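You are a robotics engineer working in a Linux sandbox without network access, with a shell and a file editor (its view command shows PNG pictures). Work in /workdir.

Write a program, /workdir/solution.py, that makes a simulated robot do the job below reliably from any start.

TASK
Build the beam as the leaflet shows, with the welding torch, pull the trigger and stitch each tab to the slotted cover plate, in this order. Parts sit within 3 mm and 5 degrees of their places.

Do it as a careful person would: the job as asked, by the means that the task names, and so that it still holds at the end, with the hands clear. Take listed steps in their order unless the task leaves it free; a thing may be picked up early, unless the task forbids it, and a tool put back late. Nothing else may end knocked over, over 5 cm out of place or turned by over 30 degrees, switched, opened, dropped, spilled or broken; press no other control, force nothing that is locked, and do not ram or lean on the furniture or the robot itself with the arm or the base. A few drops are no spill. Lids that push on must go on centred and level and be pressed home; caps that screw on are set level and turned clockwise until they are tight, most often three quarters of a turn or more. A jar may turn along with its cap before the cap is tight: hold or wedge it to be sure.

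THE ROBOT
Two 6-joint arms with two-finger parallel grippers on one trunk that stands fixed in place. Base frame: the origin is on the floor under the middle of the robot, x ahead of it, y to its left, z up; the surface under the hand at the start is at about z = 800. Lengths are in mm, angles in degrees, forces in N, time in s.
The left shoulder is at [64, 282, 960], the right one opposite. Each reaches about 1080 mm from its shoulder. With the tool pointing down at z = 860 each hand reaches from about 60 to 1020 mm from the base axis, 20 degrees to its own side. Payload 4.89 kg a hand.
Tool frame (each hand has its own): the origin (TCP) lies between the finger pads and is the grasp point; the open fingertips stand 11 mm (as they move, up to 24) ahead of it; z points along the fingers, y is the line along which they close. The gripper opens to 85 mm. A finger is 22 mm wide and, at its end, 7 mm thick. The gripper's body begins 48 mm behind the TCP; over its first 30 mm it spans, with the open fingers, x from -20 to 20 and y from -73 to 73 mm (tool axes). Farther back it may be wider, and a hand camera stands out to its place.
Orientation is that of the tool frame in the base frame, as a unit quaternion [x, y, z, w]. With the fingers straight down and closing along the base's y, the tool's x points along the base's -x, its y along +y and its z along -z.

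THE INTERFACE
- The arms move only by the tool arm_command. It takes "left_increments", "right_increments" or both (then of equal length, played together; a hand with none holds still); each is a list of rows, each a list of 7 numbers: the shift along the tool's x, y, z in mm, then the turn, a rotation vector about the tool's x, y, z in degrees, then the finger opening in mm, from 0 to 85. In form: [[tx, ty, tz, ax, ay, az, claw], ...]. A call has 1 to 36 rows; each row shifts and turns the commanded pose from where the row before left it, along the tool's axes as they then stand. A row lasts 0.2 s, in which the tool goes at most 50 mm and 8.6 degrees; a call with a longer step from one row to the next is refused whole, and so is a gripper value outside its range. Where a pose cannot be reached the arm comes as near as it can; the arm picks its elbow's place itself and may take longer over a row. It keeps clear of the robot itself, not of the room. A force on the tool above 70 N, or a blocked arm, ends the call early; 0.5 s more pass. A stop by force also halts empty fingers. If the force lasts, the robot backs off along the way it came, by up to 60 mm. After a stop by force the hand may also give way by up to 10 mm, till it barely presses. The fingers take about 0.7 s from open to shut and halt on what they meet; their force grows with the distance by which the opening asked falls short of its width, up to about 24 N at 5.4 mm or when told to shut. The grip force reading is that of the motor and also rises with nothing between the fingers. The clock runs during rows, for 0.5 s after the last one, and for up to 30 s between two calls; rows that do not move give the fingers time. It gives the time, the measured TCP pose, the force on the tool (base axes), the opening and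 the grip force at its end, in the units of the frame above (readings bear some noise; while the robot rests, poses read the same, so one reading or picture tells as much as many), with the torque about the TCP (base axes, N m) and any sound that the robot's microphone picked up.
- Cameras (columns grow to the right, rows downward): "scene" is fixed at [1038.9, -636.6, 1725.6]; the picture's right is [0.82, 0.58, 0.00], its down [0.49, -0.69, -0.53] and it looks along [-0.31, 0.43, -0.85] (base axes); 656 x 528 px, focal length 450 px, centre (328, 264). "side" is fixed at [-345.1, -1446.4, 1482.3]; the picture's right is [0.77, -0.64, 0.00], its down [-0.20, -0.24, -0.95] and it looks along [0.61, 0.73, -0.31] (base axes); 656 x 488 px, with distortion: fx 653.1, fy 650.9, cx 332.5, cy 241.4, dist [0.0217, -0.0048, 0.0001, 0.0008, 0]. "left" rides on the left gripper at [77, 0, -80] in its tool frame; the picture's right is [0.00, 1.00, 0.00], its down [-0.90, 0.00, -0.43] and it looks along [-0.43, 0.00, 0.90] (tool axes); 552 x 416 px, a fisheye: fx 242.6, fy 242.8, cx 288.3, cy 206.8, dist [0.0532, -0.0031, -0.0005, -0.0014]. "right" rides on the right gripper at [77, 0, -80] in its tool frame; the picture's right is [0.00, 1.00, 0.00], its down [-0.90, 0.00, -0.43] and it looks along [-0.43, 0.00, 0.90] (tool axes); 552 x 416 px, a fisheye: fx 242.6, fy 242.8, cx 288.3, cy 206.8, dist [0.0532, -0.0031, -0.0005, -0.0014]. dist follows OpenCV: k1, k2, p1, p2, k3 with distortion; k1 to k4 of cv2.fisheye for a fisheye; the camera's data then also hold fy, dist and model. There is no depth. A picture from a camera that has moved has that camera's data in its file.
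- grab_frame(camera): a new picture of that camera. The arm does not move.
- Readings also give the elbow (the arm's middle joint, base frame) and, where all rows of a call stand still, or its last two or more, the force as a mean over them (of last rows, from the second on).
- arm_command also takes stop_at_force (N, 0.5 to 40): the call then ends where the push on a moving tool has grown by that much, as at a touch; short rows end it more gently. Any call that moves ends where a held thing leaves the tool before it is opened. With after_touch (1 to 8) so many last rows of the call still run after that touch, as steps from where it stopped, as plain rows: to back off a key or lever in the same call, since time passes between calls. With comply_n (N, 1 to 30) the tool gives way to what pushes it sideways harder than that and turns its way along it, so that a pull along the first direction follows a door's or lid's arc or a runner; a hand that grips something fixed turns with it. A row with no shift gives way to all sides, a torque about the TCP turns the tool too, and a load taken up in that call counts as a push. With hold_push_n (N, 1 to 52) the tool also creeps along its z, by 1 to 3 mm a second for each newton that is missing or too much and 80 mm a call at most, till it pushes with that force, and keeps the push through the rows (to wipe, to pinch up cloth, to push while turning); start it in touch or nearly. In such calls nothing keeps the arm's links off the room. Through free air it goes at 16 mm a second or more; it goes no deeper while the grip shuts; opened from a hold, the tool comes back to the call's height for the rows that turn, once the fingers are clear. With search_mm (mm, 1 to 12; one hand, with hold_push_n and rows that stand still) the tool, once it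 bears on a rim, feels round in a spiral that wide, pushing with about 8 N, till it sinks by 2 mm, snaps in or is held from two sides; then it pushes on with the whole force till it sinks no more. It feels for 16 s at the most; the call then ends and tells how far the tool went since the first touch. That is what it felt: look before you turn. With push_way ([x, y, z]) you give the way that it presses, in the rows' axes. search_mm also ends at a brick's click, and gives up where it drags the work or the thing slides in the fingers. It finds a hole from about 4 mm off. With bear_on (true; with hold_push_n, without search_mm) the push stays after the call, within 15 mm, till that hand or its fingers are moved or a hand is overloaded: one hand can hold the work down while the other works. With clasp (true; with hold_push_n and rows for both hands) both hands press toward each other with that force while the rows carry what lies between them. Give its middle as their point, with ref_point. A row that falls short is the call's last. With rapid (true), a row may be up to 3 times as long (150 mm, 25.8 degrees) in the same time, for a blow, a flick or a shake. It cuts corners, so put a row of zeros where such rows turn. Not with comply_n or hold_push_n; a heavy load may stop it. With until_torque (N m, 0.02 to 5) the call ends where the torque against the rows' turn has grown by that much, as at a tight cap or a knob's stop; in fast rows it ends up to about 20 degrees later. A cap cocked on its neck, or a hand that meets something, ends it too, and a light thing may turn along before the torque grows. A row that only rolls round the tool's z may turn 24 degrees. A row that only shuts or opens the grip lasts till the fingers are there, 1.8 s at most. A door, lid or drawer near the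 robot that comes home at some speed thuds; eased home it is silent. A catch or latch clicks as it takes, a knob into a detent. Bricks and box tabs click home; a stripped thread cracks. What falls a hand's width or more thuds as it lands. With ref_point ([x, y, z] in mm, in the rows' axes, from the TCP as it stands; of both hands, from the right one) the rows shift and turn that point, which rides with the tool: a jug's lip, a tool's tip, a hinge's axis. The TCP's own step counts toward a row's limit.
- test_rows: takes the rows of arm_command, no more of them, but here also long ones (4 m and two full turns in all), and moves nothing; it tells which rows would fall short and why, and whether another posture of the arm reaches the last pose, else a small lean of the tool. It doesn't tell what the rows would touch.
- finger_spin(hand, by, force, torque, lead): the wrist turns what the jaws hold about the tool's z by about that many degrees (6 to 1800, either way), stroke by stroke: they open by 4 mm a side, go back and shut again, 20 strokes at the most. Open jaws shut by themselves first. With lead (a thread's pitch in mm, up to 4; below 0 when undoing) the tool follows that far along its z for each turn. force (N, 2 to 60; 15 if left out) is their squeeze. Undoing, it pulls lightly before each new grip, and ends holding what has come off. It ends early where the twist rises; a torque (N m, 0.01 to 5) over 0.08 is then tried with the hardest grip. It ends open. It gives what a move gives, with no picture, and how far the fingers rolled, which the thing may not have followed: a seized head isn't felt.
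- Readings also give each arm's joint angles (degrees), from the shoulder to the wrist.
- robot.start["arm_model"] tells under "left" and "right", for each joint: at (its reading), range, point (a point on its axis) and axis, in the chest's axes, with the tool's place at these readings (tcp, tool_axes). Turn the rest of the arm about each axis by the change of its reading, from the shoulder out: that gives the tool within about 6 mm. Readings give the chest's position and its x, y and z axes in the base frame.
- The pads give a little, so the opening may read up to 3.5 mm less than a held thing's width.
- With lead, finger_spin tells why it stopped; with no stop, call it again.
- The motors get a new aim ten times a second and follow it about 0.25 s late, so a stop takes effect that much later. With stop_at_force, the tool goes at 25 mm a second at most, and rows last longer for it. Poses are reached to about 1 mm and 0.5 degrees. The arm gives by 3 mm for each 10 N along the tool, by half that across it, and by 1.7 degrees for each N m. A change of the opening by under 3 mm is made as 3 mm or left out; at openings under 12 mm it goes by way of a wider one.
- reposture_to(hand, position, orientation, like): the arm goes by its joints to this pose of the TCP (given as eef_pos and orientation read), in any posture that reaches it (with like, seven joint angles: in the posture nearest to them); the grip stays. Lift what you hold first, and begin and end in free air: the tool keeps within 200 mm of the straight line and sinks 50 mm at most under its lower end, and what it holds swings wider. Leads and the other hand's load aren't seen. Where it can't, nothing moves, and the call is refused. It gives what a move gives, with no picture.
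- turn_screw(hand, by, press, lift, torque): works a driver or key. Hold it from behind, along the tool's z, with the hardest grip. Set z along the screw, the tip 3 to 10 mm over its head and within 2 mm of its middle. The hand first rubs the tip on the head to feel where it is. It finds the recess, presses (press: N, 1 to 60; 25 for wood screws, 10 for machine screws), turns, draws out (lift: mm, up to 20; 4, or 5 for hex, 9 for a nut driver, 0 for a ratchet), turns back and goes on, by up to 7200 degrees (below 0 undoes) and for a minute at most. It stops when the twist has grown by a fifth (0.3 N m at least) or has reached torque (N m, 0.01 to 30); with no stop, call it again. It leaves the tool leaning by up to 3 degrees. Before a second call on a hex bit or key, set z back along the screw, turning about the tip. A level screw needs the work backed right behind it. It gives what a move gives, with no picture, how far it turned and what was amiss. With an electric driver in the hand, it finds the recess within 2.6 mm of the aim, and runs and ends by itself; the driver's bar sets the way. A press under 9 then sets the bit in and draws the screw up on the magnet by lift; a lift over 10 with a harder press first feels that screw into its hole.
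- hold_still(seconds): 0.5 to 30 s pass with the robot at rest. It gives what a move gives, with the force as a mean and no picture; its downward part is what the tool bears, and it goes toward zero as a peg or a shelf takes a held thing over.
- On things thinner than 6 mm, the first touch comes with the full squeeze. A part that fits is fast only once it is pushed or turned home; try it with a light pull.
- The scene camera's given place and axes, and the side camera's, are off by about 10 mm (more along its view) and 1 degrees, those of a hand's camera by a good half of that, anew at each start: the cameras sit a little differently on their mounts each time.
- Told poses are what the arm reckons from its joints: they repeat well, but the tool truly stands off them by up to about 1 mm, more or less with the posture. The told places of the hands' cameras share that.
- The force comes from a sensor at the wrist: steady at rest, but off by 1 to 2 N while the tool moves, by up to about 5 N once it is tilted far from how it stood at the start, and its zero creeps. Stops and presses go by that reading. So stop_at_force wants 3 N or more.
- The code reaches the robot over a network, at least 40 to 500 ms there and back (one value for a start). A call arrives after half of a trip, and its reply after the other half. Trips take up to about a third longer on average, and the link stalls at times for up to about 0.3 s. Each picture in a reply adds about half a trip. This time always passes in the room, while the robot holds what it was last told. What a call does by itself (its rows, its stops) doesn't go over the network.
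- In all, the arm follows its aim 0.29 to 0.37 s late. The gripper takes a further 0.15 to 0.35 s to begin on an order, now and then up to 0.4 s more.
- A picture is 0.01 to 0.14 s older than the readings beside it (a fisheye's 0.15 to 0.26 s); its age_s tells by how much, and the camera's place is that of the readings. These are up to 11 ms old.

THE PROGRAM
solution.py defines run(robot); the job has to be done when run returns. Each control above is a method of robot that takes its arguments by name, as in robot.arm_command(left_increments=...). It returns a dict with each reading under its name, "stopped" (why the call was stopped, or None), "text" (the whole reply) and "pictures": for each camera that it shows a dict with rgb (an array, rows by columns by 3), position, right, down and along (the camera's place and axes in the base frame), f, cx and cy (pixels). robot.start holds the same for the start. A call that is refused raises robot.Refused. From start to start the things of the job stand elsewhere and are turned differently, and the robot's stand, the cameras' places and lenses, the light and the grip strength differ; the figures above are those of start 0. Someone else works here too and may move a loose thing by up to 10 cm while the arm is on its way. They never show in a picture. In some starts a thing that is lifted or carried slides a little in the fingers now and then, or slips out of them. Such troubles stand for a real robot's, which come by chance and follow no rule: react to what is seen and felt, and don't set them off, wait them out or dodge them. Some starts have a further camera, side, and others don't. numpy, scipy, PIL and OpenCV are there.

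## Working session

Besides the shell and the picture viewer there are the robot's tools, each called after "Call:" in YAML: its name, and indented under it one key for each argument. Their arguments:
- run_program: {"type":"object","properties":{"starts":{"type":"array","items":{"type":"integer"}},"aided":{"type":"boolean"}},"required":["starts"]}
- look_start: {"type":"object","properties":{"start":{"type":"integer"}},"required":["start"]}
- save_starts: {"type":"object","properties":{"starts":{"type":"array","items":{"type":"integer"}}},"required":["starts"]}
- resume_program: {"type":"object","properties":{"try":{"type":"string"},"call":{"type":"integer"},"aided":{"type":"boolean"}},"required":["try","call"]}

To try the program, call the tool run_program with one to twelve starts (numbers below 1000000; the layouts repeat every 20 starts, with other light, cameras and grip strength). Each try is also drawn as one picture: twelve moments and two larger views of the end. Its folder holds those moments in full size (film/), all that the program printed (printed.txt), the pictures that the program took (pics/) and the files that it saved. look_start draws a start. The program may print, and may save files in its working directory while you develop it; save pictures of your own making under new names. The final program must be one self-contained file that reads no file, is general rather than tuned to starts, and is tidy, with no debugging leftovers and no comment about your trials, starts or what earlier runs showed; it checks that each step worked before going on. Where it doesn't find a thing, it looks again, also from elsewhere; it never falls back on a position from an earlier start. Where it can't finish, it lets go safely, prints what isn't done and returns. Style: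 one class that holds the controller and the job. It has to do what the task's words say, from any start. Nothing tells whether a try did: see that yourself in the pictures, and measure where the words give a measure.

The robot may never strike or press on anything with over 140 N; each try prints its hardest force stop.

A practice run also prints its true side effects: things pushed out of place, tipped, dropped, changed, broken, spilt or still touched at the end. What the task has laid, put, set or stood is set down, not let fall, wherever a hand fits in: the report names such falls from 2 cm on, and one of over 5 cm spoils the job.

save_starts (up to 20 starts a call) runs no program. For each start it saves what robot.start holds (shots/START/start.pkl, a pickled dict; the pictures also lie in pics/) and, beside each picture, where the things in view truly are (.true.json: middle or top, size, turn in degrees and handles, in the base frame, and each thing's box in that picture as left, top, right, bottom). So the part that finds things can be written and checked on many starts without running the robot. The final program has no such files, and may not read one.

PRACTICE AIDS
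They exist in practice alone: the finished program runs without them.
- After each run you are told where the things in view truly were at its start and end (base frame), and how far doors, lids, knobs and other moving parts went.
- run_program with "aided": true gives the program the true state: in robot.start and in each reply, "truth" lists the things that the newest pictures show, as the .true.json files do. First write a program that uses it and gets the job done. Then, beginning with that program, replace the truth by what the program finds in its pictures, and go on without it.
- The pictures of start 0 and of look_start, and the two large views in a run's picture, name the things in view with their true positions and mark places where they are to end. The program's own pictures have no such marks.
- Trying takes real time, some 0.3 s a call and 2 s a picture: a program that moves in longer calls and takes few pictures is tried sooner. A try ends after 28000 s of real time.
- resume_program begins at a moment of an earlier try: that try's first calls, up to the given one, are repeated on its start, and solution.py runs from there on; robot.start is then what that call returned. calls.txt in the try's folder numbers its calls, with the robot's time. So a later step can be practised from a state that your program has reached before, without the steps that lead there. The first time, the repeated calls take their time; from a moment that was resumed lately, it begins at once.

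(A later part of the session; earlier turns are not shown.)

```bash
cd /workdir && diff -r src_bak_097 src
```

```text
diff -r src_bak_097/p0_head.py src/p0_head.py
172d171
< WRIST_ROLL = 171.
174a174,179
> BARE_TABLE = vec(60, 175, 0)  # in the jig's frame
> # Where the fingers can hold a fallen part: its axis along which they shut, its width there, and spots (x, z) on it.
> RAIL_PINCHES = ((2, 40, [(x, 20) for x in np.arange(-87.5, 88, 12.5)]),
>                 (1, 4, [(x, z) for x in (-50, 0, 50) for z in (8, 32)]))
> RIB_PINCHES = ((0, 70, [(0, z) for z in (8, 16, 24, 32)]), (2, 40, [(-25, 20), (25, 20)]),
>                (1, 4, [(x, z) for x in (-28, 0, 28) for z in (8, 32)]))
diff -r src_bak_097/p1_move.py src/p1_move.py
11c11
<         self.open_tabs, self.struck, self.blocked = sorted(STATIONS, reverse=True), {}, 0
---
>         self.open_tabs, self.struck, self.misses = sorted(STATIONS, reverse=True), {}, []
14c14
<                              grip=46, entry=14) for y, at in zip(RAIL_HOLDERS, (-20, 20))]
---
>                              grip=46, entry=14, pinches=RAIL_PINCHES) for y, at in zip(RAIL_HOLDERS, (-20, 20))]
16c16,17
<                                thick=4, grip=46, entry=40) for x, at in zip(RIB_HOLDERS, STATIONS)]
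---
>                                thick=4, grip=46, entry=40, pinches=RIB_PINCHES)
>                for x, at in zip(RIB_HOLDERS, STATIONS)]
18c19
<                                thick=50, grip=13, entry=5)])
---
>                                thick=50, grip=13, entry=5, pinches=())])
diff -r src_bak_097/p3_search.py src/p3_search.py
56c56,57
<             if any(np.linalg.norm(near.mean(0) - apply(at, model.points).mean(0)) < 9 for model, at in others):
---
>             if any(np.linalg.norm(near.mean(0) - apply(at, model.points).mean(0)) < 9 for model, at in others
>                    if (model is RIB) == (part.model is RIB)):
77a79,83
>     def look_round(self, hand, target, distance, yaws):
>         """Views of the target from these sides, with the hand kept off the welder, which stands beyond the board."""
>         target = np.minimum(target, self.board[:3, 3] + (90, 75, 100))
>         return [self.look_at(hand, target, distance, yaw, 0, 85) for yaw in yaws]
> 
81a88
>         self.park(OTHER[hand])
84c91
<             views = [self.look_at(hand, vec(*spot, TABLE_Z + 20), 230, yaw, 0, 85) for yaw in (10, -50, -110)]
---
>             views = self.look_round(hand, vec(*spot, TABLE_Z + 20), 230, (10, -50, -110))
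93c100
<                     closer = [self.look_at(hand, target, 190, yaw) for yaw in (-130, -75, -20, 35)]
---
>                     closer = self.look_round(hand, target, 190, (-130, -75, -20, 35))
diff -r src_bak_097/p4_build.py src/p4_build.py
10,14c10,15
<         """How much of the fingers, opened round this width at goal, would lie within the things near the part."""
<         half, tip = min(width + 20, 82) / 2, fingertips(width) - 9
<         fingers = apply(goal, [(x, side * (half + y), tip - back) for x in np.linspace(-11, 11, 8) for side in (-1, 1)
<                                for back in range(0, 40, 3) for y in np.linspace(0, 7.5 + back / 4, 4)])
<         inside = False
---
>         """How much of the gripper, as it shuts on this width at goal, would lie within the things near the part."""
>         opening, tip = min(width + 20, 82), fingertips(width) - 9
>         fingers = [(x, side * y, tip - back) for x in np.linspace(-11, 11, 8) for side in (-1, 1)
>                    for back in range(0, 40, 3) for y in np.arange(width / 2 + 2, opening / 2 + 8 + back / 4, 2.5)]
>         points = apply(goal, [*fingers, *solid([*self.gripper_boxes(opening)[::3], *WRIST]).points])
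>         inside = points[:, 2] < TABLE_Z
16c17
<             near = apply(inv(T), fingers)[:, None]
---
>             near = apply(inv(T), points)[:, None]
20,21c21,22
<     def grip_on(self, part, T):
<         """The grip with the most room on a part that is at T, or the next one each time the fingers were blocked.
---
>     def grips(self, part, T):
>         """Ways to grip a part that is at T: the tool's pose, the width between the fingers, a use and a handicap.
23,24c24,25
<         An upright part is taken from above; a fallen one by its ends or, with the tool nearer to plumb, by its long
<         edges. Returns the tool's pose, the width between the fingers and how far along the part they are.
---
>         An upright part, taken from above, can be inserted. One that is taken by its edges, about square to its face,
>         can be turned up. Any other grip only serves to lay it on the table, and the last resort is to shove it.
27,37c28,53
<             places = (0, 41, -41) if part.model is COVER else (0,)
<             grips = [(self.over(T @ pose(along), part.grip), part.thick, along) for along in places]
<         else:
<             lean = np.clip(np.degrees(np.arctan2(T[2, 2], T[2, 1])), -15, 15)
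<             lower_edge = pose(z=0 if lean > 0 else 40)
<             level = T @ lower_edge @ pose(rx=lean) @ inv(lower_edge)
<             grips = [(level @ pose(along, fingertips(40) - 8, 20, rx=90), 40, along) for along in (25, -25)]
<             if part.model is RIB:
<                 grips.insert(0, (T @ pose(0, fingertips(70) - 8, 16, rx=90) @ pose(rz=-90), 70, 0))
<         self.note('crowding', [int(self.crowding(part, *grip[:2])) for grip in grips], self.blocked)
<         return sorted(grips, key=lambda grip: self.crowding(part, *grip[:2]))[self.blocked % len(grips)]
---
>             for along in (0, 41, -41) if part.model is COVER else (0,):
>                 yield self.over(T @ pose(along), part.grip), part.thick, 'insert', 0
>         for axis, width, spots in part.pinches:
>             across = T[:3, axis] * np.copysign(1, T[:3, axis] @ vec(.3, 1, 0))
>             yaw, rise = np.degrees([np.arctan2(-across[0], across[1]), np.arcsin(across[2])])
>             for skew in (0, np.clip(rise, -15, 15)) if axis == 2 else (0,):
>                 tool = pose(rz=yaw) @ pose(rx=rise - skew) @ DOWN
>                 depth = 8 + width / 2 * abs(np.sin(np.radians(skew))) - fingertips(width)
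>                 for x, z in spots if abs(rise - skew) < 45 else ():
>                     square = abs(tool[:3, 2] @ T[:3, 1]) > .9 and (axis == 0 or 20 < abs(x) < 70)
>                     yield (placed(tool, apply(T, (x, 0, z))) @ pose(z=depth), width, 'turn' if square else 'lay',
>                            (1 if square else 6) + abs(x) / 25 + abs(z - 16) / 16 + abs(rise - skew) / 10)
>         T = T if T[0, 0] > 0 else T @ pose(rz=180)
>         behind = apply(T, part.model.points.mean(0) + (part.model.points[:, 0].max() + 20, 0, 0))
>         yield pose(*behind, rz=heading(T)) @ pose(ry=-20) @ DOWN @ pose(z=2 - fingertips(0)), 0, 'shove', 20
> 
>     def grip_on(self, part, T):
>         """The grip with the most room and the least handicap, unless one like it has missed before."""
>         def cost(grip):
>             goal, width, _, handicap = grip
>             alike = [np.linalg.norm((goal - miss)[:3, 3]) < 20 and abs(goal[:3, 1] @ miss[:3, 1]) > .9
>                      for miss in self.misses]
>             return self.crowding(part, goal, width) + handicap + 5 * sum(alike)
> 
>         self.note('grips', [(use, width, parts_of(inv(T) @ goal)[:3].round(), round(cost((goal, width, use, h)), 1), round(h, 1)) for goal, width, use, h in sorted(self.grips(part, T), key=cost)[:4]])
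>         return min(self.grips(part, T), key=cost)[:3]
78d93
<                 self.blocked += 1
81c96
<         self.grip(hand, 0)
---
>         self.grip(hand, max(0, width - 8))  # the fingertips move ahead as they shut, so a miss must not shut them
82a98,99
>         if self.holds(hand, width):
>             self.opening[hand] = 0
93a111,112
>         else:
>             self.misses.append(goal)
101,102c120,144
<     def turn_up(self, part, T):
<         """Picks a fallen part up by its edges, turns it upright and passes it to the right hand.
---
>     def shove(self, hand, goal):
>         """Pushes with the shut fingers from goal toward the robot, to bring a part out where it can be gripped."""
>         way = unit(goal[:3, 0] * (1, 1, 0))
>         self.go(hand, pose(z=40) @ goal, 0, rest=4)
>         self.settle(hand, pose(z=40) @ goal)
>         if self.go(hand, self.shifted(hand, goal), step=10, stop_at_force=6):
>             self.go(hand, pose(z=1.5) @ self.measured(hand), rest=1)
>         self.note('behind', parts_of(inv(goal) @ self.measured(hand)), self.last[hand + '_force'])
>         self.go(hand, pose(*55 * way) @ self.aim[hand], step=10, stop_at_force=10)
>         self.note('shove', parts_of(inv(goal) @ self.measured(hand)), self.last[hand + '_force'])
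>         self.go(hand, pose(*vec(0, 0, 70) - 10 * way) @ self.aim[hand], step=15)
>         self.go(hand, pose(*90 * way) @ self.aim[hand])
>         self.misses.append(goal)
> 
>     def lay_flat(self, hand, part, held):
>         """Lays the held part on the bare table before the jig, where there is room for a better grip."""
>         T = self.aim[hand] @ held
>         ways = [pose(rz=heading(self.jig) + flip - heading(T)) @ placed(T, (0, 0, 0)) for flip in (0, 180)]
>         T = max(ways, key=lambda T: (T @ inv(held))[:3, 0] @ vec(-1, .3, 0))
>         T = placed(T, apply(self.jig, BARE_TABLE) - (0, 0, apply(T, part.model.points)[:, 2].min()))
>         self.go(hand, self.reachable(hand, placed(self.aim[hand], [*self.aim[hand][:2, 3], 980])), step=15)
>         self.set_down(hand, T @ inv(held))
> 
>     def turn_up(self, part, held, width):
>         """Turns the part that the left hand holds by its edges upright, and passes it to the right hand.
106,119c148
<         T = T if T[2, 1] > 0 else T @ pose(rz=180)
<         goal, width, along = self.grip_on(part, T)
<         self.park('right')
<         unwound = goal @ pose(z=-120, rz=heading(goal @ DOWN) + 25)
<         self.go('left', self.reachable('left', unwound))
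<         wrist = self.last['left_joint angles'][-1]
<         wanted = (wrist - heading(goal @ DOWN) - 25 + 180) % 360 - 180
<         turn = np.clip(wanted, -WRIST_ROLL, WRIST_ROLL) - wrist
<         for _ in range(2):
<             self.go('left', self.aim['left'] @ pose(rz=turn / 2))
<         askew = goal @ pose(rz=wrist + turn - wanted)
<         held = self.pick('left', askew @ inv(goal) @ T, askew, width)
<         if held is None:
<             return None
---
>         held = held if held[2, 1] < 0 else held @ pose(rz=180)
121,122c150,151
<         lifted = self.reachable('left', placed(askew, [*askew[:2, 3], 980]))
<         for goal in (lifted, lifted @ pose(rz=-turn / 2), pose(600, 60, 1000, rz=-25) @ DOWN, stage @ inv(held)):
---
>         lifted = self.reachable('left', placed(self.aim['left'], [*self.aim['left'][:2, 3], 980]))
>         for goal in (lifted, pose(600, 60, 1000, rz=-25) @ DOWN, stage @ inv(held)):
125a155,156
>         along = inv(held)[0, 3]
>         along = 0 if width > 60 else np.sign(along) * max(0, 50 - abs(along))
220a252,271
>     def take(self, part, T):
>         """Takes the part that is at T in a hand. Returns that hand and, if it can be inserted so, its pose in it."""
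>         goal, width, use = self.grip_on(part, T)
>         if use == 'insert':
>             hand = self.hand_for(part, T)
>         else:
>             by_welder = goal[1, 3] > self.board[1, 3] + 50  # where the left forearm has no room to come low
>             hand = min(HANDS[::-1] if by_welder else HANDS, key=lambda h: max(0, self.overreach(h, goal @ pose(z=-80))))
>         self.park(OTHER[hand])
>         if use != 'insert':
>             self.go(hand, self.reachable(hand, goal @ pose(z=-120)))
>         held = self.shove(hand, goal) if use == 'shove' else self.pick(hand, T, goal, width)
>         if held is None or use == 'insert':
>             return hand, held
>         if use == 'turn' and hand == 'left':
>             held = self.turn_up(part, held, width)
>             return 'left' if held is None else 'right', held
>         self.lay_flat(hand, part, held)
>         return hand, None
> 
225,226c276,277
<         T, part.state, self.blocked = self.locate(hand, part), 'loose', 0
<         for _ in range(7):
---
>         T, part.state, self.misses = self.locate(hand, part), 'loose', []
>         for _ in range(9):
231,238c282
<             if T[2, 2] > UPRIGHT:
<                 hand = self.hand_for(part, T)
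<                 self.park(OTHER[hand])
<                 held = self.pick(hand, T, *self.grip_on(part, T)[:2])
<             else:
<                 held = self.turn_up(part, T)
<                 hand = 'left' if held is None else 'right'
<             T = None
---
>             (hand, held), T = self.take(part, T), None
240d283
<                 self.blocked = 0
```

```bash
cd /workdir && cat src/p0_head.py src/p1_move.py
```

```text
"""Builds the tab-and-slot beam in its jig, then stitches each tab to the cover plate with the welding torch.

Everything is measured with the hand cameras by fitting edge models of the things to their pictures.
Poses are 4 x 4 matrices; lengths are in mm, angles in degrees.
"""
from types import SimpleNamespace

import cv2
import numpy as np
from scipy.optimize import least_squares
from scipy.spatial.transform import Rotation


def vec(*values):
    return np.array(values, float)


def unit(v):
    return v / (np.linalg.norm(v, axis=-1, keepdims=True) + 1e-12)


def pose(x=0., y=0., z=0., rx=0., ry=0., rz=0.):
    """A shift and a rotation vector as a pose."""
    T = np.eye(4)
    T[:3, :3] = Rotation.from_rotvec([rx, ry, rz], degrees=True).as_matrix()
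    T[:3, 3] = x, y, z
    return T


def parts_of(T):
    """The six numbers that give this pose."""
    return np.r_[T[:3, 3], Rotation.from_matrix(T[:3, :3]).as_rotvec(degrees=True)]


def inv(T):
    return np.linalg.inv(T)


def apply(T, points):
    return np.asarray(points, float) @ T[:3, :3].T + T[:3, 3]


def placed(T, position):
    """The orientation of T at another position."""
    T = T.copy()
    T[:3, 3] = position
    return T


def between(start, goal, share, about=None):
    """The pose at this share of the way from start to goal, on which the origin or the point about goes straight."""
    pivot = pose() if about is None else pose(*apply(inv(start), about))
    return start @ pivot @ pose(*share * parts_of(inv(start @ pivot) @ goal @ pivot)) @ inv(pivot)


def heading(T):
    return np.degrees(np.arctan2(T[1, 0], T[0, 0]))


def distinct(scored, count):
    """Of (score, pose) pairs, so many of the best poses that are not alike."""
    best = []
    for _, T in sorted(scored, key=lambda pair: -pair[0]):
        if len(best) < count and all(np.linalg.norm((T - B)[:3, 3]) > 15 or T[:3, 0] @ B[:3, 0] < .97 for B in best):
            best.append(T)
    return best


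def fingertips(opening):
    """How far the fingertips stand ahead of the TCP."""
    return 24 - 13 * (opening / 85) ** 2


def propped(pitch, roll=0.):
    """How a lying torch is moved when its nozzle rests on something and only its rear end on the table."""
    return pose(-110, 0, 16) @ pose(ry=-pitch) @ pose(rx=roll) @ pose(110, 0, -16)


def spread(**spans):
    """A grid of changes of pose; each of x, y, z, rx, ry, rz that is named takes (farthest, step)."""
    axes = [np.arange(-far, far + step / 2, step)
            for far, step in (spans.get(name, (0, 1)) for name in ('x', 'y', 'z', 'rx', 'ry', 'rz'))]
    return np.stack(np.meshgrid(*axes), -1).reshape(-1, 6)


def solid(boxes, step=5.):
    """A model made of boxes (x0, x1, y0, y1, z0, z1), with points along the outer edges of their union."""
    boxes = np.sort(np.array(boxes, float).reshape(-1, 3, 2), axis=2)
    points, ways, outward = [], [], []
    for box in boxes:
        for k in range(3):
            i, j = (k + 1) % 3, (k + 2) % 3
            count = max(1, round(np.ptp(box[k]) / step))
            for side_i in (0, 1):
                for side_j in (0, 1):
                    p, out = np.zeros((count, 3)), np.zeros((count, 3))
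                    p[:, k] = box[k, 0] + (np.arange(count) + .5) / count * np.ptp(box[k])
                    p[:, i], p[:, j] = box[i, side_i], box[j, side_j]
                    out[:, i], out[:, j] = 2 * side_i - 1, 2 * side_j - 1
                    beside = [p + .05 * out * (1 - 2 * np.eye(3)[flip]) for flip in (i, j, k)]
                    covered = np.array([((q[:, None] > boxes[..., 0]) & (q[:, None] < boxes[..., 1])).all(2).any(1)
                                        for q in beside]).any(0)
                    points += list(p[~covered])
                    outward += list(out[~covered])
                    ways += [np.eye(3)[k]] * int((~covered).sum())
    return SimpleNamespace(boxes=boxes, points=np.array(points), ways=np.array(ways), outward=np.array(outward),
                           flanks=None)


def lathed(flanks, rings, core, step=3.):
    """A model that is round about x, from its flanks (x0, radius0, x1, radius1), edges (x, radius) and core box."""
    turn = np.radians(np.arange(0, 360, 12))
    circle = np.stack([0 * turn, np.cos(turn), np.sin(turn)], 1)
    outward = np.concatenate([circle] * len(rings))
    points = np.concatenate([vec(x, 0, 0) + radius * circle for x, radius in rings])
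    samples = [(x0 + k * (x1 - x0), r0 + k * (r1 - r0), (r1 - r0) / (x1 - x0)) for x0, r0, x1, r1 in flanks
               for k in np.arange(.5 * step, x1 - x0, step) / (x1 - x0)]
    return SimpleNamespace(boxes=vec(*core).reshape(1, 3, 2), points=points, ways=np.cross(vec(1, 0, 0), outward),
                           outward=outward, flanks=np.array(samples))


def comb(length, gaps, width):
    """The stretches of a length that remain between gaps of this width."""
    cuts = [-length / 2] + [g + s * width / 2 for g in gaps for s in (-1, 1)] + [length / 2]
    return list(zip(cuts[::2], cuts[1::2]))


# Each thing's x runs along its length, and its origin is in the middle of its underside.
TABLE_Z = 800.
STATIONS = (-75., -25., 25., 75.)
RAIL = solid([(-100, 100, -2, 2, 0, 20)] + [(a, b, -2, 2, 20, 38.6) for a, b in comb(200, STATIONS, 4.8)]
             + [(a, b, -2, 2, 38.6, 40) for a, b in comb(200, STATIONS, 7)], 4)
RIB = solid([(-35, 35, -2, 2, 20, 40), (-10, 10, -2, 2, 40, 43.6), (-9, 9, -1.1, 1.1, 43.6, 45)]
            + [(a, b, -2, 2, 0, 20) for a, b in comb(70, (-20, 20), 4.8)], 3)
COVER = solid([(-100, 100, s * 10.85, s * 25, 0, 5) for s in (-1, 1)]
              + [(a, b, -10.85, 10.85, 0, 5) for a, b in comb(200, STATIONS, 5.7)], 2.5)
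JIG = solid([(-120, 120, -60, 60, 0, 12)]
            + [(e * 88, e * 100.7, y + s * 2.7, y + s * 8, 12, 26) for e in (-1, 1) for y in (-20, 20) for s in (-1, 1)]
            + [(e * 100.7, e * 105.7, y - 8, y + 8, 12, 26) for e in (-1, 1) for y in (-20, 20)], 4)
RAIL_HOLDERS, RIB_HOLDERS = (72, 112), (-81, -27, 27, 81)
BOARD = solid([(-115, 115, -130, 130, 0, 9)] + [(-104, 104, y - 6.5, y + 6.5, 9, 18) for y in RAIL_HOLDERS]
              + [(x - 6.5, x + 6.5, -37, 41, 9, 18) for x in RIB_HOLDERS], 7)

HERE = np.eye(4)

# The torch's x runs along its handle, and its y points to the trigger. The nozzle's origin is the wire's tip.
HANDLE = lathed([(-54, 15.3, -42, 17.4), (9, 16.5, 21, 16.2), (21, 16.2, 45, 18), (45, 18, 65, 17.6),
                 (65, 17.6, 79, 14.8), (83, 15, 89, 15)], [(81.5, 14.7), (91.5, 13.7)], (-58, 92, -11, 11, -11, 11))
TRIGGER = solid([(26.2, 61.4, 19.8, 25.8, -5, 5)], 3)
NOZZLE = lathed([(-89, 10.5, -77, 12), (-64, 13.7, -54, 13.6), (-49, 11.4, -33, 11), (-33, 11, -15, 9.1)],
                [(-92.8, 8.4), (-72.8, 12.3), (-13, 8.6)], (-92, -14, -5, 5, -5, 5), 2)
TIP = pose(317.8, 91.5, 0, rz=38)
TORCH = [(HANDLE, HERE), (TRIGGER, HERE), (NOZZLE, TIP)]
LYING = pose(z=16.3, ry=.55)
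NECK = TIP @ pose(-104)
CARRY_GRIP = pose(-7, 0, 8.5, ry=-15) @ pose(rx=180)
NECK_GRIP = NECK @ pose(ry=-10) @ pose(z=5, rx=180)
TRIGGER_GRIP = pose(38, 2, -23, rx=180)

NOZZLE_SCREEN = vec(-100, -11, -12, 12, -12, 12, -13, 1, -1.2, 1.2, -1.2, 1.2).reshape(2, 3, 2)
COVER_TOP = 57.
STRIKE, FINISH = 13., -9.5  # across the plate: just beyond one end of a slot, and at the other end of its tab
WELDING = vec(-8, 47, 18)  # the torch's yaw, pitch and roll
WIRE_SLOPE = 41.  # much flatter, and the nozzle's rim would touch before the wire
BEAD = vec(-8, 8, -16, 21, 57.5, 58).reshape(1, 3, 2)

DOWN = np.diag([-1., 1., -1., 1.])
CAMERA_AT = vec(77, 0, -80)
CAMERA_ALONG = vec(-.43, 0, .903)
CAMERA_OFFSET = vec(0, -35.1, -105.3)  # CAMERA_AT along the camera's own axes
WRIST = vec(-45, 100, -45, 45, -300, -65).reshape(1, 3, 2)
CARRY_Z = 925.
LOOKOUTS = {'jig': (650, -100), 'board': (650, 170), 'torch': (740, -350)}  # where the hand begins to look for each
BARE_TABLE = vec(60, 175, 0)  # in the jig's frame
# Where the fingers can hold a fallen part: its axis along which they shut, its width there, and spots (x, z) on it.
RAIL_PINCHES = ((2, 40, [(x, 20) for x in np.arange(-87.5, 88, 12.5)]),
                (1, 4, [(x, z) for x in (-50, 0, 50) for z in (8, 32)]))
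RIB_PINCHES = ((0, 70, [(0, z) for z in (8, 16, 24, 32)]), (2, 40, [(-25, 20), (25, 20)]),
               (1, 4, [(x, z) for x in (-28, 0, 28) for z in (8, 32)]))
UPRIGHT = .75  # the cosine of the most that a part may lean to be gripped from above
FEELING = ((0, 0), (.8, 0), (-.8, 0), (0, 1), (0, -1), (1.6, 0), (-1.6, 0), (1, 1), (-1, -1), (1, -1), (-1, 1))
HANDS = ('left', 'right')
OTHER = {'left': 'right', 'right': 'left'}
WAYS = np.array([pose(rz=turn)[:3, 0] for turn in np.arange(0, 180, 22.5)] + [(0, 0, 1)]
                + [(pose(rz=turn) @ pose(ry=45))[:3, 0] for turn in range(0, 360, 90)])


class Trouble(Exception):
    """A step did not work."""


class BeamJob:
    """The controller and the job."""

    def __init__(self, robot):
        self.robot = robot
        self.last = robot.start
        self.aim = {hand: self.measured(hand) for hand in HANDS}
        self.opening = {hand: min(85., self.width(hand)) for hand in HANDS}
        self.axis = {hand: vec(*robot.start['arm_model'][hand]['point'][0][:2]) for hand in HANDS}
        self.mount = {hand: HERE for hand in (*HANDS, None)}
        self.jig = self.board = self.torch = self.torch_home = self.in_left = self.in_right = None
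        self.open_tabs, self.struck, self.misses = sorted(STATIONS, reverse=True), {}, []
        self.parts = (
            [SimpleNamespace(name='rail', model=RAIL, home=pose(0, y, 9), place=pose(0, at, 12), thick=4,
                             grip=46, entry=14, pinches=RAIL_PINCHES) for y, at in zip(RAIL_HOLDERS, (-20, 20))]
            + [SimpleNamespace(name='rib', model=RIB, home=pose(x, 2, 9, rz=90), place=pose(at, 0, 12, rz=90),
                               thick=4, grip=46, entry=40, pinches=RIB_PINCHES)
               for x, at in zip(RIB_HOLDERS, STATIONS)]
            + [SimpleNamespace(name='cover plate', model=COVER, home=pose(0, -94, 25), place=pose(0, 0, 52),
                               thick=50, grip=13, entry=5, pinches=())])
        for part in self.parts:
            part.state = 'waiting'

    # ------------------------------------------------------------------ moving

    def measured(self, hand):
        T = np.eye(4)
        T[:3, :3] = Rotation.from_quat(self.last[hand + '_orientation']).as_matrix()
        return placed(T, self.last[hand + '_eef_pos'])

    def width(self, hand):
        return self.last[hand + '_grip_width']

    def send(self, paths, **options):
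        """Plays a row to each pose of each hand's path. Returns why the robot stopped early, or None.

        The robot takes shifts to a tenth of a millimetre, so each row makes up for the rounding of the one before.
        """
        for first in range(0, max(map(len, paths.values())), 36):
            rows = {hand + '_increments': [] for hand in paths}
            for hand, path in paths.items():
                for T in path[first:first + 36]:
                    change = parts_of(inv(self.aim[hand]) @ T)
                    row = [*change[:3].round(1).tolist(), *change[3:].round(2).tolist()]
                    self.aim[hand] = self.aim[hand] @ pose(*row)
                    rows[hand + '_increments'].append([*row, float(self.opening[hand])])
            self.last = self.robot.arm_command(**rows, **options)
            if self.last['stopped']:
                self.aim.update({hand: self.measured(hand) for hand in paths})
                break
            short = [hand for hand in paths if f'{hand} hand out of reach' in self.last['text']]
            if short:
                self.note('SHORT', {h: (parts_of(self.aim[h]), parts_of(self.measured(h)), self.last[h + '_joint angles']) for h in short})
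                missed = max(np.linalg.norm((self.aim[hand] - self.measured(hand))[:3, 3]) for hand in short)
                self.last = self.robot.hold_still(seconds=1)
                self.aim.update({hand: self.measured(hand) for hand in short})
                if missed > 20:
                    raise Trouble('a pose is out of reach')
        return self.last['stopped']

    def move(self, goals, step=35., turn=8., rest=0, about=None, **options):
        """Takes each hand straight to its goal; about is a point that rides along and goes straight instead.

        Returns why the move stopped early, or None.
        """
        starts = {hand: self.aim[hand] for hand in goals}
        lags = {hand: starts[hand][:3, 3] - self.measured(hand)[:3, 3] for hand in goals}
        count = 1
        for hand, goal in goals.items():
            change = parts_of(inv(starts[hand]) @ goal)
            angle, arm = np.linalg.norm(change[3:]), 0 if about is None else np.linalg.norm(about - goal[:3, 3])
            length = max(np.linalg.norm(change[:3]), np.radians(angle) * arm)
            count = max(count, int(np.ceil(max(length / step, angle / turn))))
        stopped = self.send({hand: [between(starts[hand], goal, min(1, (k + 1) / count), about)
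                                    for k in range(count + rest)] for hand, goal in goals.items()}, **options)
        if stopped and 'on the row' in stopped:
            for hand, goal in goals.items():
                way = goal[:3, 3] - starts[hand][:3, 3]
                done = (self.measured(hand)[:3, 3] + lags[hand] - starts[hand][:3, 3]) @ way / max(way @ way, 1e-6)
                self.aim[hand] = between(starts[hand], goal, np.clip(done, 0, 1))
        return stopped

    def go(self, hand, goal, opening=None, **options):
        if opening is not None:
            self.opening[hand] = opening
        return self.move({hand: goal}, **options)

    def shifted(self, hand, goal):
        """The pose to command so that the measured pose becomes goal, given how the arm lags its aim now."""
        here, aim = self.measured(hand), self.aim[hand]
        return placed(goal @ inv(here) @ aim, aim[:3, 3] + goal[:3, 3] - here[:3, 3])

    def settle(self, hand, goal):
        """Brings the measured pose onto goal as closely as the arm allows, unless something holds it off."""
        for _ in range(4):
            error, lag = (parts_of(inv(self.measured(hand)) @ T) for T in (goal, self.aim[hand]))
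            if np.linalg.norm(error[:3]) < .2 and np.linalg.norm(error[3:]) < .1:
                return
            if np.linalg.norm(lag[:3]) > 4:
                self.go(hand, goal, step=15, rest=2)
                return
            if self.go(hand, self.shifted(hand, goal), step=15, rest=2):
                return

    def grip(self, hand, opening):
        self.go(hand, self.aim[hand], opening, rest=5)
        return self.width(hand)

    def rise(self, hand, height, step=20):
        if self.aim[hand][2, 3] < height - 1:
            return self.go(hand, placed(self.aim[hand], [*self.aim[hand][:2, 3], height]), step=step)

    def overreach(self, hand, goal):
        """By how much the wrist would lie beyond its comfortable reach."""
        wrist = apply(goal, vec(0, 0, -242)) - (*self.axis[hand], 960)
        radius = np.sqrt(wrist[:2] @ wrist[:2] - 127 ** 2)
        turn = np.arctan2(wrist[1], wrist[0]) + np.sign(self.axis[hand][1]) * np.arctan2(127, radius)
        link = 100 * unit(np.cross(vec(np.sin(turn), -np.cos(turn), 0), goal[:3, 2]))
        return np.hypot(radius - link[:2] @ vec(np.cos(turn), np.sin(turn)), wrist[2] - link[2]) - 805

    def reachable(self, hand, goal):
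        """The goal, drawn in toward the arm as far as its reach demands."""
        inward = unit(self.axis[hand] - apply(goal, vec(0, 0, -242))[:2])
        return pose(*inward * max(0., self.overreach(hand, goal) + 10)) @ goal

    def park(self, hand):
        side = np.sign(self.axis[hand][1])
        goal = pose(400, side * 400, 1060) @ DOWN
        if not np.allclose(self.aim[hand], goal, atol=.2):
            self.rise(hand, 960)
            self.go(hand, goal, step=45)

    def picture(self, hand):
        return self.view_of(self.robot.grab_frame(camera=hand)['pictures'][hand], hand)

    def look_from(self, hand, goal, opening=None):
        self.go(hand, self.reachable(hand, goal), opening, step=45, rest=2)
        lag = parts_of(inv(self.measured(hand)) @ self.aim[hand])
        if np.linalg.norm(lag[:3]) > 1.8 or np.linalg.norm(lag[3:]) > .8:
            self.last = self.robot.hold_still(seconds=.5)
            self.note('SYNC', hand, lag, parts_of(inv(self.measured(hand)) @ self.aim[hand]))
            self.aim[hand] = self.measured(hand)
        return self.picture(hand)

    def look_at(self, hand, target, distance, yaw=0., tilt=0., opening=None):
        turned = pose(rz=yaw) @ pose(ry=tilt) @ DOWN
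        goal = placed(turned, target - turned[:3, :3] @ (CAMERA_AT + distance * CAMERA_ALONG))
        return self.look_from(hand, goal, opening)
```

```bash
cd /workdir && cat src/p3_search.py src/p4_build.py
```

```text
    # ------------------------------------------------------------------ searching for a fallen part

    def edge_volume(self, view, grid):
        """For each of the directions WAYS and each point of the grid, how well the view shows an unknown edge there."""
        unknown = np.ones(view.rgb.shape[:2], np.float32)
        for what in ('board', 'jig'):
            T = getattr(self, what)
            points, ways = self.outline(view, self.things_of(what), T)
            ends = np.stack([self.project(view, apply(T, points + k * ways)) for k in (-3, 3)], 1)
            cv2.polylines(unknown, np.round(ends).astype(np.int32), False, .3, 3)
        pixels = self.project(view, grid).astype(np.float32)
        soft, flat = cv2.GaussianBlur(view.rgb, (0, 0), 1), pixels.reshape(-1, grid.shape[2], 2)
        gx, gy = (self.sample(cv2.Sobel(soft, -1, *d), flat).reshape(grid.shape) for d in ((1, 0), (0, 1)))
        steps, volume = np.stack(np.gradient(pixels, axis=(2, 1, 0)), -1), []
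        for way in WAYS.astype(np.float32):
            x, y = np.split(unit(steps @ way), 2, axis=-1)
            volume.append(np.linalg.norm(gx * y - gy * x, axis=-1) - np.linalg.norm(gx * x + gy * y, axis=-1))
        weight = self.sample(unknown, flat).reshape(grid.shape[:3]) * self.in_picture(view, pixels)
        return np.tanh(np.maximum(volume, 0) / .25) * weight

    def loose_poses(self, views, part, centre, slope):
        """Likely poses of a part within 80 mm of centre with this slope of its length, a few for each tilt about it."""
        cell, rim, model = 2.5, 44, part.model
        ticks, heights = cell * np.arange(-76, 77), TABLE_Z + cell * np.arange(46)
        grid = np.stack(np.meshgrid(heights, centre[1] + ticks, centre[0] + ticks, indexing='ij')[::-1], -1)
        volume = sum(self.edge_volume(view, grid) for view in views)
        size = len(ticks) - 2 * rim
        for tilt in (-25, -10, 0, 10, 25) if model is COVER else range(-105, 106, 15):
            found = []
            for yaw in range(0, 180, 5 if model is RIB else 2):
                T = pose(rz=yaw) @ pose(ry=slope) @ pose(rx=tilt)
                upper = np.flatnonzero(model.outward @ T[2, :3] > -.4)
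                upper = upper[np.linspace(0, len(upper) - 1, 60).astype(int)]
                points = apply(T, model.points[upper])
                corner = vec(*points[:, :2].mean(0), apply(T, model.points)[:, 2].min())
                ways = np.abs(model.ways[upper] @ T[:3, :3].T @ WAYS.T).argmax(1)
                cells = np.round((points - corner) / cell).astype(int) + (rim, rim, 0)
                levels = min(25, len(heights) - cells[:, 2].max())
                score = sum(volume[way, z:z + levels, y:y + size, x:x + size] for way, (x, y, z) in zip(ways, cells))
                for _ in range(3):
                    z, y, x = np.unravel_index(score.argmax(), score.shape)
                    found.append((score[z, y, x], placed(T, grid[z, rim + y, rim + x] - corner)))
                    score[:, max(0, y - 4):y + 5, max(0, x - 4):x + 5] = 0
            yield from distinct([(score, T) for score, T in found if self.has_room(part, T, 4)], 3)

    def has_room(self, part, T, margin):
        """Whether a part at T would keep out of the table, the board, the jig and the other parts."""
        points = apply(T, part.model.points)
        for what in ('board', 'jig'):
            (base, _), *others = self.things_of(what)
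            near = apply(inv(getattr(self, what)), points)
            boxes = base.boxes[:1] if T[2, 2] > .8 else base.boxes
            if ((near[:, None] > boxes[..., 0] + (2, 2, -50)) & (near[:, None] < boxes[..., 1] - margin)).all(2).any():
                return False
            if any(np.linalg.norm(near.mean(0) - apply(at, model.points).mean(0)) < 9 for model, at in others
                   if (model is RIB) == (part.model is RIB)):
                return False
        return points[:, 2].min() > TABLE_Z - margin

    def fit_loose(self, views, part, T, rough):
        """Fits a part that is near T and may lie any way. Returns its pose and the share of confirmed edges."""
        middle = pose(*part.model.points.mean(0))
        thing, screens = [(part.model, inv(middle))], self.others(part, 'board') + self.others(part, 'jig')
        T = T @ middle
        if rough:
            changes = spread(x=(2, 2), y=(3, 1.5), z=(3, 1.5), rx=(6, 6), ry=(8, 4) if part.model is RIB else (6, 2))
            T = self.best_of(views, thing, T, changes, 1, screens)
        T, share = self.fit(views, thing, T, (5, 5, 5, 8, 5, 5), (4, 3, 2, 2), screens)
        return T @ inv(middle), share * self.has_room(part, T @ inv(middle), 2)

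    def refit_loose(self, views, part, T):
        """The best fit from T, also tipped about the part's long edges, as one clear edge can hold a fit askew."""
        edges = [pose(y=y) for y in (-25, 25)] if part.model is COVER else [pose(z=z) for z in (0, 40)]
        tips = [edge @ pose(rx=angle) @ inv(edge) for edge in edges for angle in (-16, -8, 8, 16)]
        fits = [self.fit_loose(views, part, T @ tip, False) for tip in [HERE, *tips]]
        return max([self.fit_loose(views, part, T, True), *fits], key=lambda fit: fit[1])

    def look_round(self, hand, target, distance, yaws):
        """Views of the target from these sides, with the hand kept off the welder, which stands beyond the board."""
        target = np.minimum(target, self.board[:3, 3] + (90, 75, 100))
        return [self.look_at(hand, target, distance, yaw, 0, 85) for yaw in yaws]

    def search(self, hand, part):
        """The pose of a part that is not where it should be: looks under the hand, then over the board and the jig."""
        slopes = (0, 12, -12, 24, -24, 38, -38) if part.model is RIB else (0, 12, -12)
        sweeps = [(0, 0, slope) for slope in slopes] + [(x, y, 0) for y in (70, -70) for x in (-70, 70)]
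        self.park(OTHER[hand])
        self.rise(hand, 960)
        for spot in [T[:2, 3] for T in (self.measured(hand), self.board, self.jig)]:
            views = self.look_round(hand, vec(*spot, TABLE_Z + 20), 230, (10, -50, -110))
            for *offset, slope in sweeps:
                guesses = [self.board @ part.home, *self.loose_poses(views, part, spot + offset, slope)]
                fits = [self.fit_loose(views, part, T, True) for T in guesses]
                T, share = max((self.refit_loose(views, part, T) for T in distinct([fit[::-1] for fit in fits], 4)),
                               key=lambda fit: fit[1])
                self.note('search', spot + offset, share, parts_of(T))
                if share > .62:
                    target = vec(*np.clip(T[:2, 3], spot - 60, spot + 60), T[2, 3] + 20)
                    closer = self.look_round(hand, target, 190, (-130, -75, -20, 35))
                    T, share = self.refit_loose(views + closer, part, T)
                    self.note('  closer', parts_of(T), share)
                    if share > .7:
                        return T
        raise Trouble(f'a {part.name} is not to be found')

    # ------------------------------------------------------------------ building

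    @staticmethod
    def over(T, height):
        """The tool pointing at a part from this height, closing across it, its camera on the robot's side."""
        return T @ pose(z=height, rz=0 if -135 <= heading(T) < 45 else 180) @ DOWN

    def crowding(self, part, goal, width):
        """How much of the gripper, as it shuts on this width at goal, would lie within the things near the part."""
        opening, tip = min(width + 20, 82), fingertips(width) - 9
        fingers = [(x, side * y, tip - back) for x in np.linspace(-11, 11, 8) for side in (-1, 1)
                   for back in range(0, 40, 3) for y in np.arange(width / 2 + 2, opening / 2 + 8 + back / 4, 2.5)]
        points = apply(goal, [*fingers, *solid([*self.gripper_boxes(opening)[::3], *WRIST]).points])
        inside = points[:, 2] < TABLE_Z
        for boxes, T in self.others(part, 'board') + self.others(part, 'jig'):
            near = apply(inv(T), points)[:, None]
            inside |= ((near > boxes[..., 0] + .5) & (near < boxes[..., 1] - .5)).all(2).any(1)
        return np.sum(inside)

    def grips(self, part, T):
        """Ways to grip a part that is at T: the tool's pose, the width between the fingers, a use and a handicap.

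        An upright part, taken from above, can be inserted. One that is taken by its edges, about square to its face,
        can be turned up. Any other grip only serves to lay it on the table, and the last resort is to shove it.
        """
        if T[2, 2] > UPRIGHT:
            for along in (0, 41, -41) if part.model is COVER else (0,):
                yield self.over(T @ pose(along), part.grip), part.thick, 'insert', 0
        for axis, width, spots in part.pinches:
            across = T[:3, axis] * np.copysign(1, T[:3, axis] @ vec(.3, 1, 0))
            yaw, rise = np.degrees([np.arctan2(-across[0], across[1]), np.arcsin(across[2])])
            for skew in (0, np.clip(rise, -15, 15)) if axis == 2 else (0,):
                tool = pose(rz=yaw) @ pose(rx=rise - skew) @ DOWN
                depth = 8 + width / 2 * abs(np.sin(np.radians(skew))) - fingertips(width)
                for x, z in spots if abs(rise - skew) < 45 else ():
                    square = abs(tool[:3, 2] @ T[:3, 1]) > .9 and (axis == 0 or 20 < abs(x) < 70)
                    yield (placed(tool, apply(T, (x, 0, z))) @ pose(z=depth), width, 'turn' if square else 'lay',
                           (1 if square else 6) + abs(x) / 25 + abs(z - 16) / 16 + abs(rise - skew) / 10)
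        T = T if T[0, 0] > 0 else T @ pose(rz=180)
        behind = apply(T, part.model.points.mean(0) + (part.model.points[:, 0].max() + 20, 0, 0))
        yield pose(*behind, rz=heading(T)) @ pose(ry=-20) @ DOWN @ pose(z=2 - fingertips(0)), 0, 'shove', 20

    def grip_on(self, part, T):
        """The grip with the most room and the least handicap, unless one like it has missed before."""
        def cost(grip):
            goal, width, _, handicap = grip
            alike = [np.linalg.norm((goal - miss)[:3, 3]) < 20 and abs(goal[:3, 1] @ miss[:3, 1]) > .9
                     for miss in self.misses]
            return self.crowding(part, goal, width) + handicap + 5 * sum(alike)

        self.note('grips', [(use, width, parts_of(inv(T) @ goal)[:3].round(), round(cost((goal, width, use, h)), 1), round(h, 1)) for goal, width, use, h in sorted(self.grips(part, T), key=cost)[:4]])
        return min(self.grips(part, T), key=cost)[:3]

    def hand_for(self, part, lying):
        goals = [self.over(T, 110) for T in (lying, self.jig @ part.place)]
        strain = {hand: max(self.overreach(hand, goal) for goal in goals) for hand in HANDS}
        return 'left' if strain['left'] < max(-10, strain['right']) else 'right'

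    def look_beside(self, hand, T, opening):
        """A view of a standing part from a little to one side, so that its face shows."""
        goal = placed(self.over(T, 0), [*T[:2, 3], CARRY_Z])
        aside = goal[:3, 1] * -np.sign(goal[:3, 1] @ vec(1, .5, 0))
        return self.look_from(hand, pose(*35 * aside) @ goal, opening)

    def others(self, part, what):
        T = getattr(self, what)
        return [(model.boxes, T @ at) for model, at in self.things_of(what)
                if at is not part.place and at is not part.home]

    def locate(self, hand, part):
        """The part's pose in its holder, from a close view."""
        for _ in range(3):
            view = self.look_beside(hand, self.board @ part.home, part.thick + 26)
            if self.refresh(view, 'board'):
                T, share = self.fit([view], [(part.model, HERE)], self.board @ part.home, (2, 1, .3, .3, .3, 1),
                                    (3, 2, 2), self.others(part, 'board'))
                self.note('locate', part.name, parts_of(inv(self.board @ part.home) @ T), share)
                return T if share > .55 else None
            self.find(hand, 'board')
        raise Trouble('the board does not stay in sight')

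    def holds(self, hand, width):
        return abs(self.width(hand) - width) < 2.5

    def grasp(self, hand, goal, width):
        """Grips something of this width at goal, or just short of it if the fingertips touch down there."""
        opening = min(width + 20, 82)
        self.go(hand, goal @ pose(z=-40), opening, rest=1)
        self.settle(hand, goal @ pose(z=-40))
        if self.go(hand, self.shifted(hand, goal), step=10, stop_at_force=6):
            self.note('touch', parts_of(inv(goal) @ self.measured(hand)), self.last[hand + '_force'])
            if np.linalg.norm((goal - self.measured(hand))[:3, 3]) > 7:
                return False
            self.go(hand, self.measured(hand) @ pose(z=fingertips(opening) - fingertips(width)), rest=1)
        self.grip(hand, max(0, width - 8))  # the fingertips move ahead as they shut, so a miss must not shut them
        self.note('grasp', self.width(hand), self.last[hand + '_force'])
        if self.holds(hand, width):
            self.opening[hand] = 0
        return self.holds(hand, width)

    def pick(self, hand, T, goal, width):
        """Grips the part that is at T and lifts it. Returns its pose in the tool's frame, or None."""
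        if self.grasp(hand, goal, width):
            held = inv(self.measured(hand)) @ T
            self.rise(hand, self.aim[hand][2, 3] + 20, step=7)
            if self.holds(hand, width):
                self.rise(hand, CARRY_Z, step=15)
            if self.holds(hand, width):
                return held
        else:
            self.misses.append(goal)
        self.release(hand, width)
        return None

    def release(self, hand, width):
        self.grip(hand, min(85, width + 14))
        self.rise(hand, CARRY_Z)

    def shove(self, hand, goal):
        """Pushes with the shut fingers from goal toward the robot, to bring a part out where it can be gripped."""
        way = unit(goal[:3, 0] * (1, 1, 0))
        self.go(hand, pose(z=40) @ goal, 0, rest=4)
        self.settle(hand, pose(z=40) @ goal)
        if self.go(hand, self.shifted(hand, goal), step=10, stop_at_force=6):
            self.go(hand, pose(z=1.5) @ self.measured(hand), rest=1)
        self.note('behind', parts_of(inv(goal) @ self.measured(hand)), self.last[hand + '_force'])
        self.go(hand, pose(*55 * way) @ self.aim[hand], step=10, stop_at_force=10)
        self.note('shove', parts_of(inv(goal) @ self.measured(hand)), self.last[hand + '_force'])
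        self.go(hand, pose(*vec(0, 0, 70) - 10 * way) @ self.aim[hand], step=15)
        self.go(hand, pose(*90 * way) @ self.aim[hand])
        self.misses.append(goal)

    def lay_flat(self, hand, part, held):
        """Lays the held part on the bare table before the jig, where there is room for a better grip."""
        T = self.aim[hand] @ held
        ways = [pose(rz=heading(self.jig) + flip - heading(T)) @ placed(T, (0, 0, 0)) for flip in (0, 180)]
        T = max(ways, key=lambda T: (T @ inv(held))[:3, 0] @ vec(-1, .3, 0))
        T = placed(T, apply(self.jig, BARE_TABLE) - (0, 0, apply(T, part.model.points)[:, 2].min()))
        self.go(hand, self.reachable(hand, placed(self.aim[hand], [*self.aim[hand][:2, 3], 980])), step=15)
        self.set_down(hand, T @ inv(held))

    def turn_up(self, part, held, width):
        """Turns the part that the left hand holds by its edges upright, and passes it to the right hand.

        Returns its pose in the right tool's frame, or None.
        """
        held = held if held[2, 1] < 0 else held @ pose(rz=180)
        stage = pose(600, 0, 990, rz=65)
        lifted = self.reachable('left', placed(self.aim['left'], [*self.aim['left'][:2, 3], 980]))
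        for goal in (lifted, pose(600, 60, 1000, rz=-25) @ DOWN, stage @ inv(held)):
            self.go('left', goal, step=20, turn=6)
            if not self.holds('left', width):
                return None
        along = inv(held)[0, 3]
        along = 0 if width > 60 else np.sign(along) * max(0, 50 - abs(along))
        stage, thing = stage @ pose(-along), [(part.model, pose(along))]
        for _ in range(3):
            views = [self.look_from('right', self.over(stage, 130), part.thick + 20), self.picture('left')]
            if not self.holds('left', width):
                return None
            T = self.lock_on(views, thing, stage, spread(x=(4, 2), y=(4, 2), z=(4, 2), rx=(16, 4)), 1.5, (4,) * 6)
            T, share = self.fit(views, thing, T, (4,) * 6, (3, 2, 2))
            self.note('stage', parts_of(inv(stage) @ T), share)
            if share > .55 and self.grasp('right', self.over(T, part.grip), part.thick):
                self.grip('left', min(85, width + 20))
                self.go('left', self.aim['left'] @ pose(z=-90), step=20)
                self.park('left')
                return inv(self.measured('right')) @ T @ pose(along)
            self.grip('right', part.thick + 20)
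        raise Trouble(f'a {part.name} could not be passed on')

    def in_hand(self, view, part, held):
        """The held part's pose in the tool's frame. Only the cover plate shows how far it has slid."""
        thing, T, slack = [(part.model, HERE)], view.tool @ held, (0, 1, 0, 0, 0, .3)
        if part.model is COVER:
            T = self.best_of([view], thing, T, [(0, 0, z, 0, 0, 0) for z in np.arange(-9, 2.)], .8)
            slack = (1, 1, 2, 1, 1, .3)
        T, share = self.fit([view], thing, T, slack, (3, 2, 2))
        self.note('in hand', parts_of(inv(view.tool @ held) @ T), share)
        return inv(view.tool) @ T if share > .5 else held

    def seat_pose(self, part, held):
        """The tool's pose with the held part in its place."""
        goals = [self.jig @ part.place @ pose(rz=flip) @ inv(held) for flip in (0, 180)]
        return max(goals, key=lambda goal: goal[:3, 0] @ vec(-1, 1, 0))

    def line_up(self, hand, part, held, clearance):
        """Holds the part just over its place, measuring part and jig in the same picture. None if it is lost."""
        for _ in range(4):
            goal = self.seat_pose(part, held)
            view = self.look_from(hand, placed(goal, [*goal[:2, 3], CARRY_Z]))
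            if not self.holds(hand, part.thick):
                return None
            held = self.in_hand(view, part, held)
            if not self.refresh(view, 'jig', [(part.model.boxes, view.tool @ held)]):
                self.find(hand, 'jig')
                continue
            if np.linalg.norm((self.seat_pose(part, held) - view.tool)[:2, 3]) > 15:
                continue
            self.go(hand, self.shifted(hand, pose(z=clearance) @ self.seat_pose(part, held)), step=12, rest=2)
            view = self.picture(hand)
            if not self.holds(hand, part.thick):
                return None
            held = self.in_hand(view, part, held)
            if self.refresh(view, 'jig', [(part.model.boxes, view.tool @ held)]):
                if np.linalg.norm((self.seat_pose(part, held) - view.tool)[:2, 3]) < 5:
                    return held
            self.rise(hand, CARRY_Z)
        raise Trouble('the jig does not stay in sight')

    def insert(self, hand, part, held):
        """Lowers the part into its place, feeling round for it where it stops short. False if it is lost."""
        for _ in range(3):
            held = self.line_up(hand, part, held, part.entry + 10)
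            if held is None:
                return False
            seat, short = self.seat_pose(part, held), part.entry
            for x, y in FEELING:
                if y and short < part.entry - 2.5:
                    continue
                goal = seat @ pose(x, y)
                self.settle(hand, placed(goal, [*goal[:2, 3], self.measured(hand)[2, 3]]))
                self.go(hand, self.shifted(hand, pose(z=-3) @ goal), step=4, stop_at_force=6)
                short = self.measured(hand)[2, 3] - seat[2, 3]
                self.note('insert', (x, y), round(short, 1), parts_of(inv(goal) @ self.measured(hand)), self.last[hand + '_force'])
                if short < (15 if part.model is RIB else 2.5) or not self.holds(hand, part.thick):
                    return True
                self.go(hand, pose(z=4) @ self.aim[hand], step=5, rest=1)
            if short < part.entry - 2.5:
                self.go(hand, self.shifted(hand, pose(z=-3) @ seat), step=4, stop_at_force=6)
                return True
            self.rise(hand, CARRY_Z, step=10)
        raise Trouble(f'a {part.name} does not go into its place')

    def seated(self, hand, part):
        """The part's pose near its place in the jig, from a close view, or None."""
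        place = self.jig @ part.place
        view = self.look_beside(hand, place, None)
        self.refresh(view, 'jig', [(part.model.boxes, place)])
        place, thing, screens = self.jig @ part.place, [(part.model, HERE)], self.others(part, 'jig')
        changes = [(x, 0, z, 0, 0, 0) for x in (-2, 0, 2) for z in range(43)]
        T = self.best_of([view], thing, place, changes, 1, screens)
        T, share = self.fit([view], thing, T, (2, 1, 3, 2, 2, 1), (3, 2, 2), screens)
        self.note('seated', parts_of(inv(place) @ T), share)
        return T if share > .45 else None

    def in_place(self, part, T):
        points = apply(inv(self.jig @ part.place) @ T, part.model.points)
        return np.abs(np.abs(points) - np.abs(part.model.points)).max() < (5 if part.model is RIB else 2.8)

    def take(self, part, T):
        """Takes the part that is at T in a hand. Returns that hand and, if it can be inserted so, its pose in it."""
        goal, width, use = self.grip_on(part, T)
        if use == 'insert':
            hand = self.hand_for(part, T)
        else:
            by_welder = goal[1, 3] > self.board[1, 3] + 50  # where the left forearm has no room to come low
            hand = min(HANDS[::-1] if by_welder else HANDS, key=lambda h: max(0, self.overreach(h, goal @ pose(z=-80))))
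        self.park(OTHER[hand])
        if use != 'insert':
            self.go(hand, self.reachable(hand, goal @ pose(z=-120)))
        held = self.shove(hand, goal) if use == 'shove' else self.pick(hand, T, goal, width)
        if held is None or use == 'insert':
            return hand, held
        if use == 'turn' and hand == 'left':
            held = self.turn_up(part, held, width)
            return 'left' if held is None else 'right', held
        self.lay_flat(hand, part, held)
        return hand, None

    def fit_part(self, part):
        """Takes the part from its holder to its place, and from wherever it ends up if that does not work."""
        hand = self.hand_for(part, self.board @ part.home)
        self.park(OTHER[hand])
        T, part.state, self.misses = self.locate(hand, part), 'loose', []
        for _ in range(9):
            T = self.search(hand, part) if T is None else T
            if self.in_place(part, T):
                part.state = 'placed'
                return
            (hand, held), T = self.take(part, T), None
            if held is not None:
                inserted = self.insert(hand, part, pose(y=-held[1, 3]) @ held)
                self.release(hand, part.thick)
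                T = self.seated(hand, part) if inserted else None
        raise Trouble(f'a {part.name} does not go into its place')

    def build(self):
        self.park('left')
        self.calibrate('right')
        self.park('right')
        self.calibrate('left')
        self.find('left', 'board')
        for part in self.parts:
            self.fit_part(part)
```

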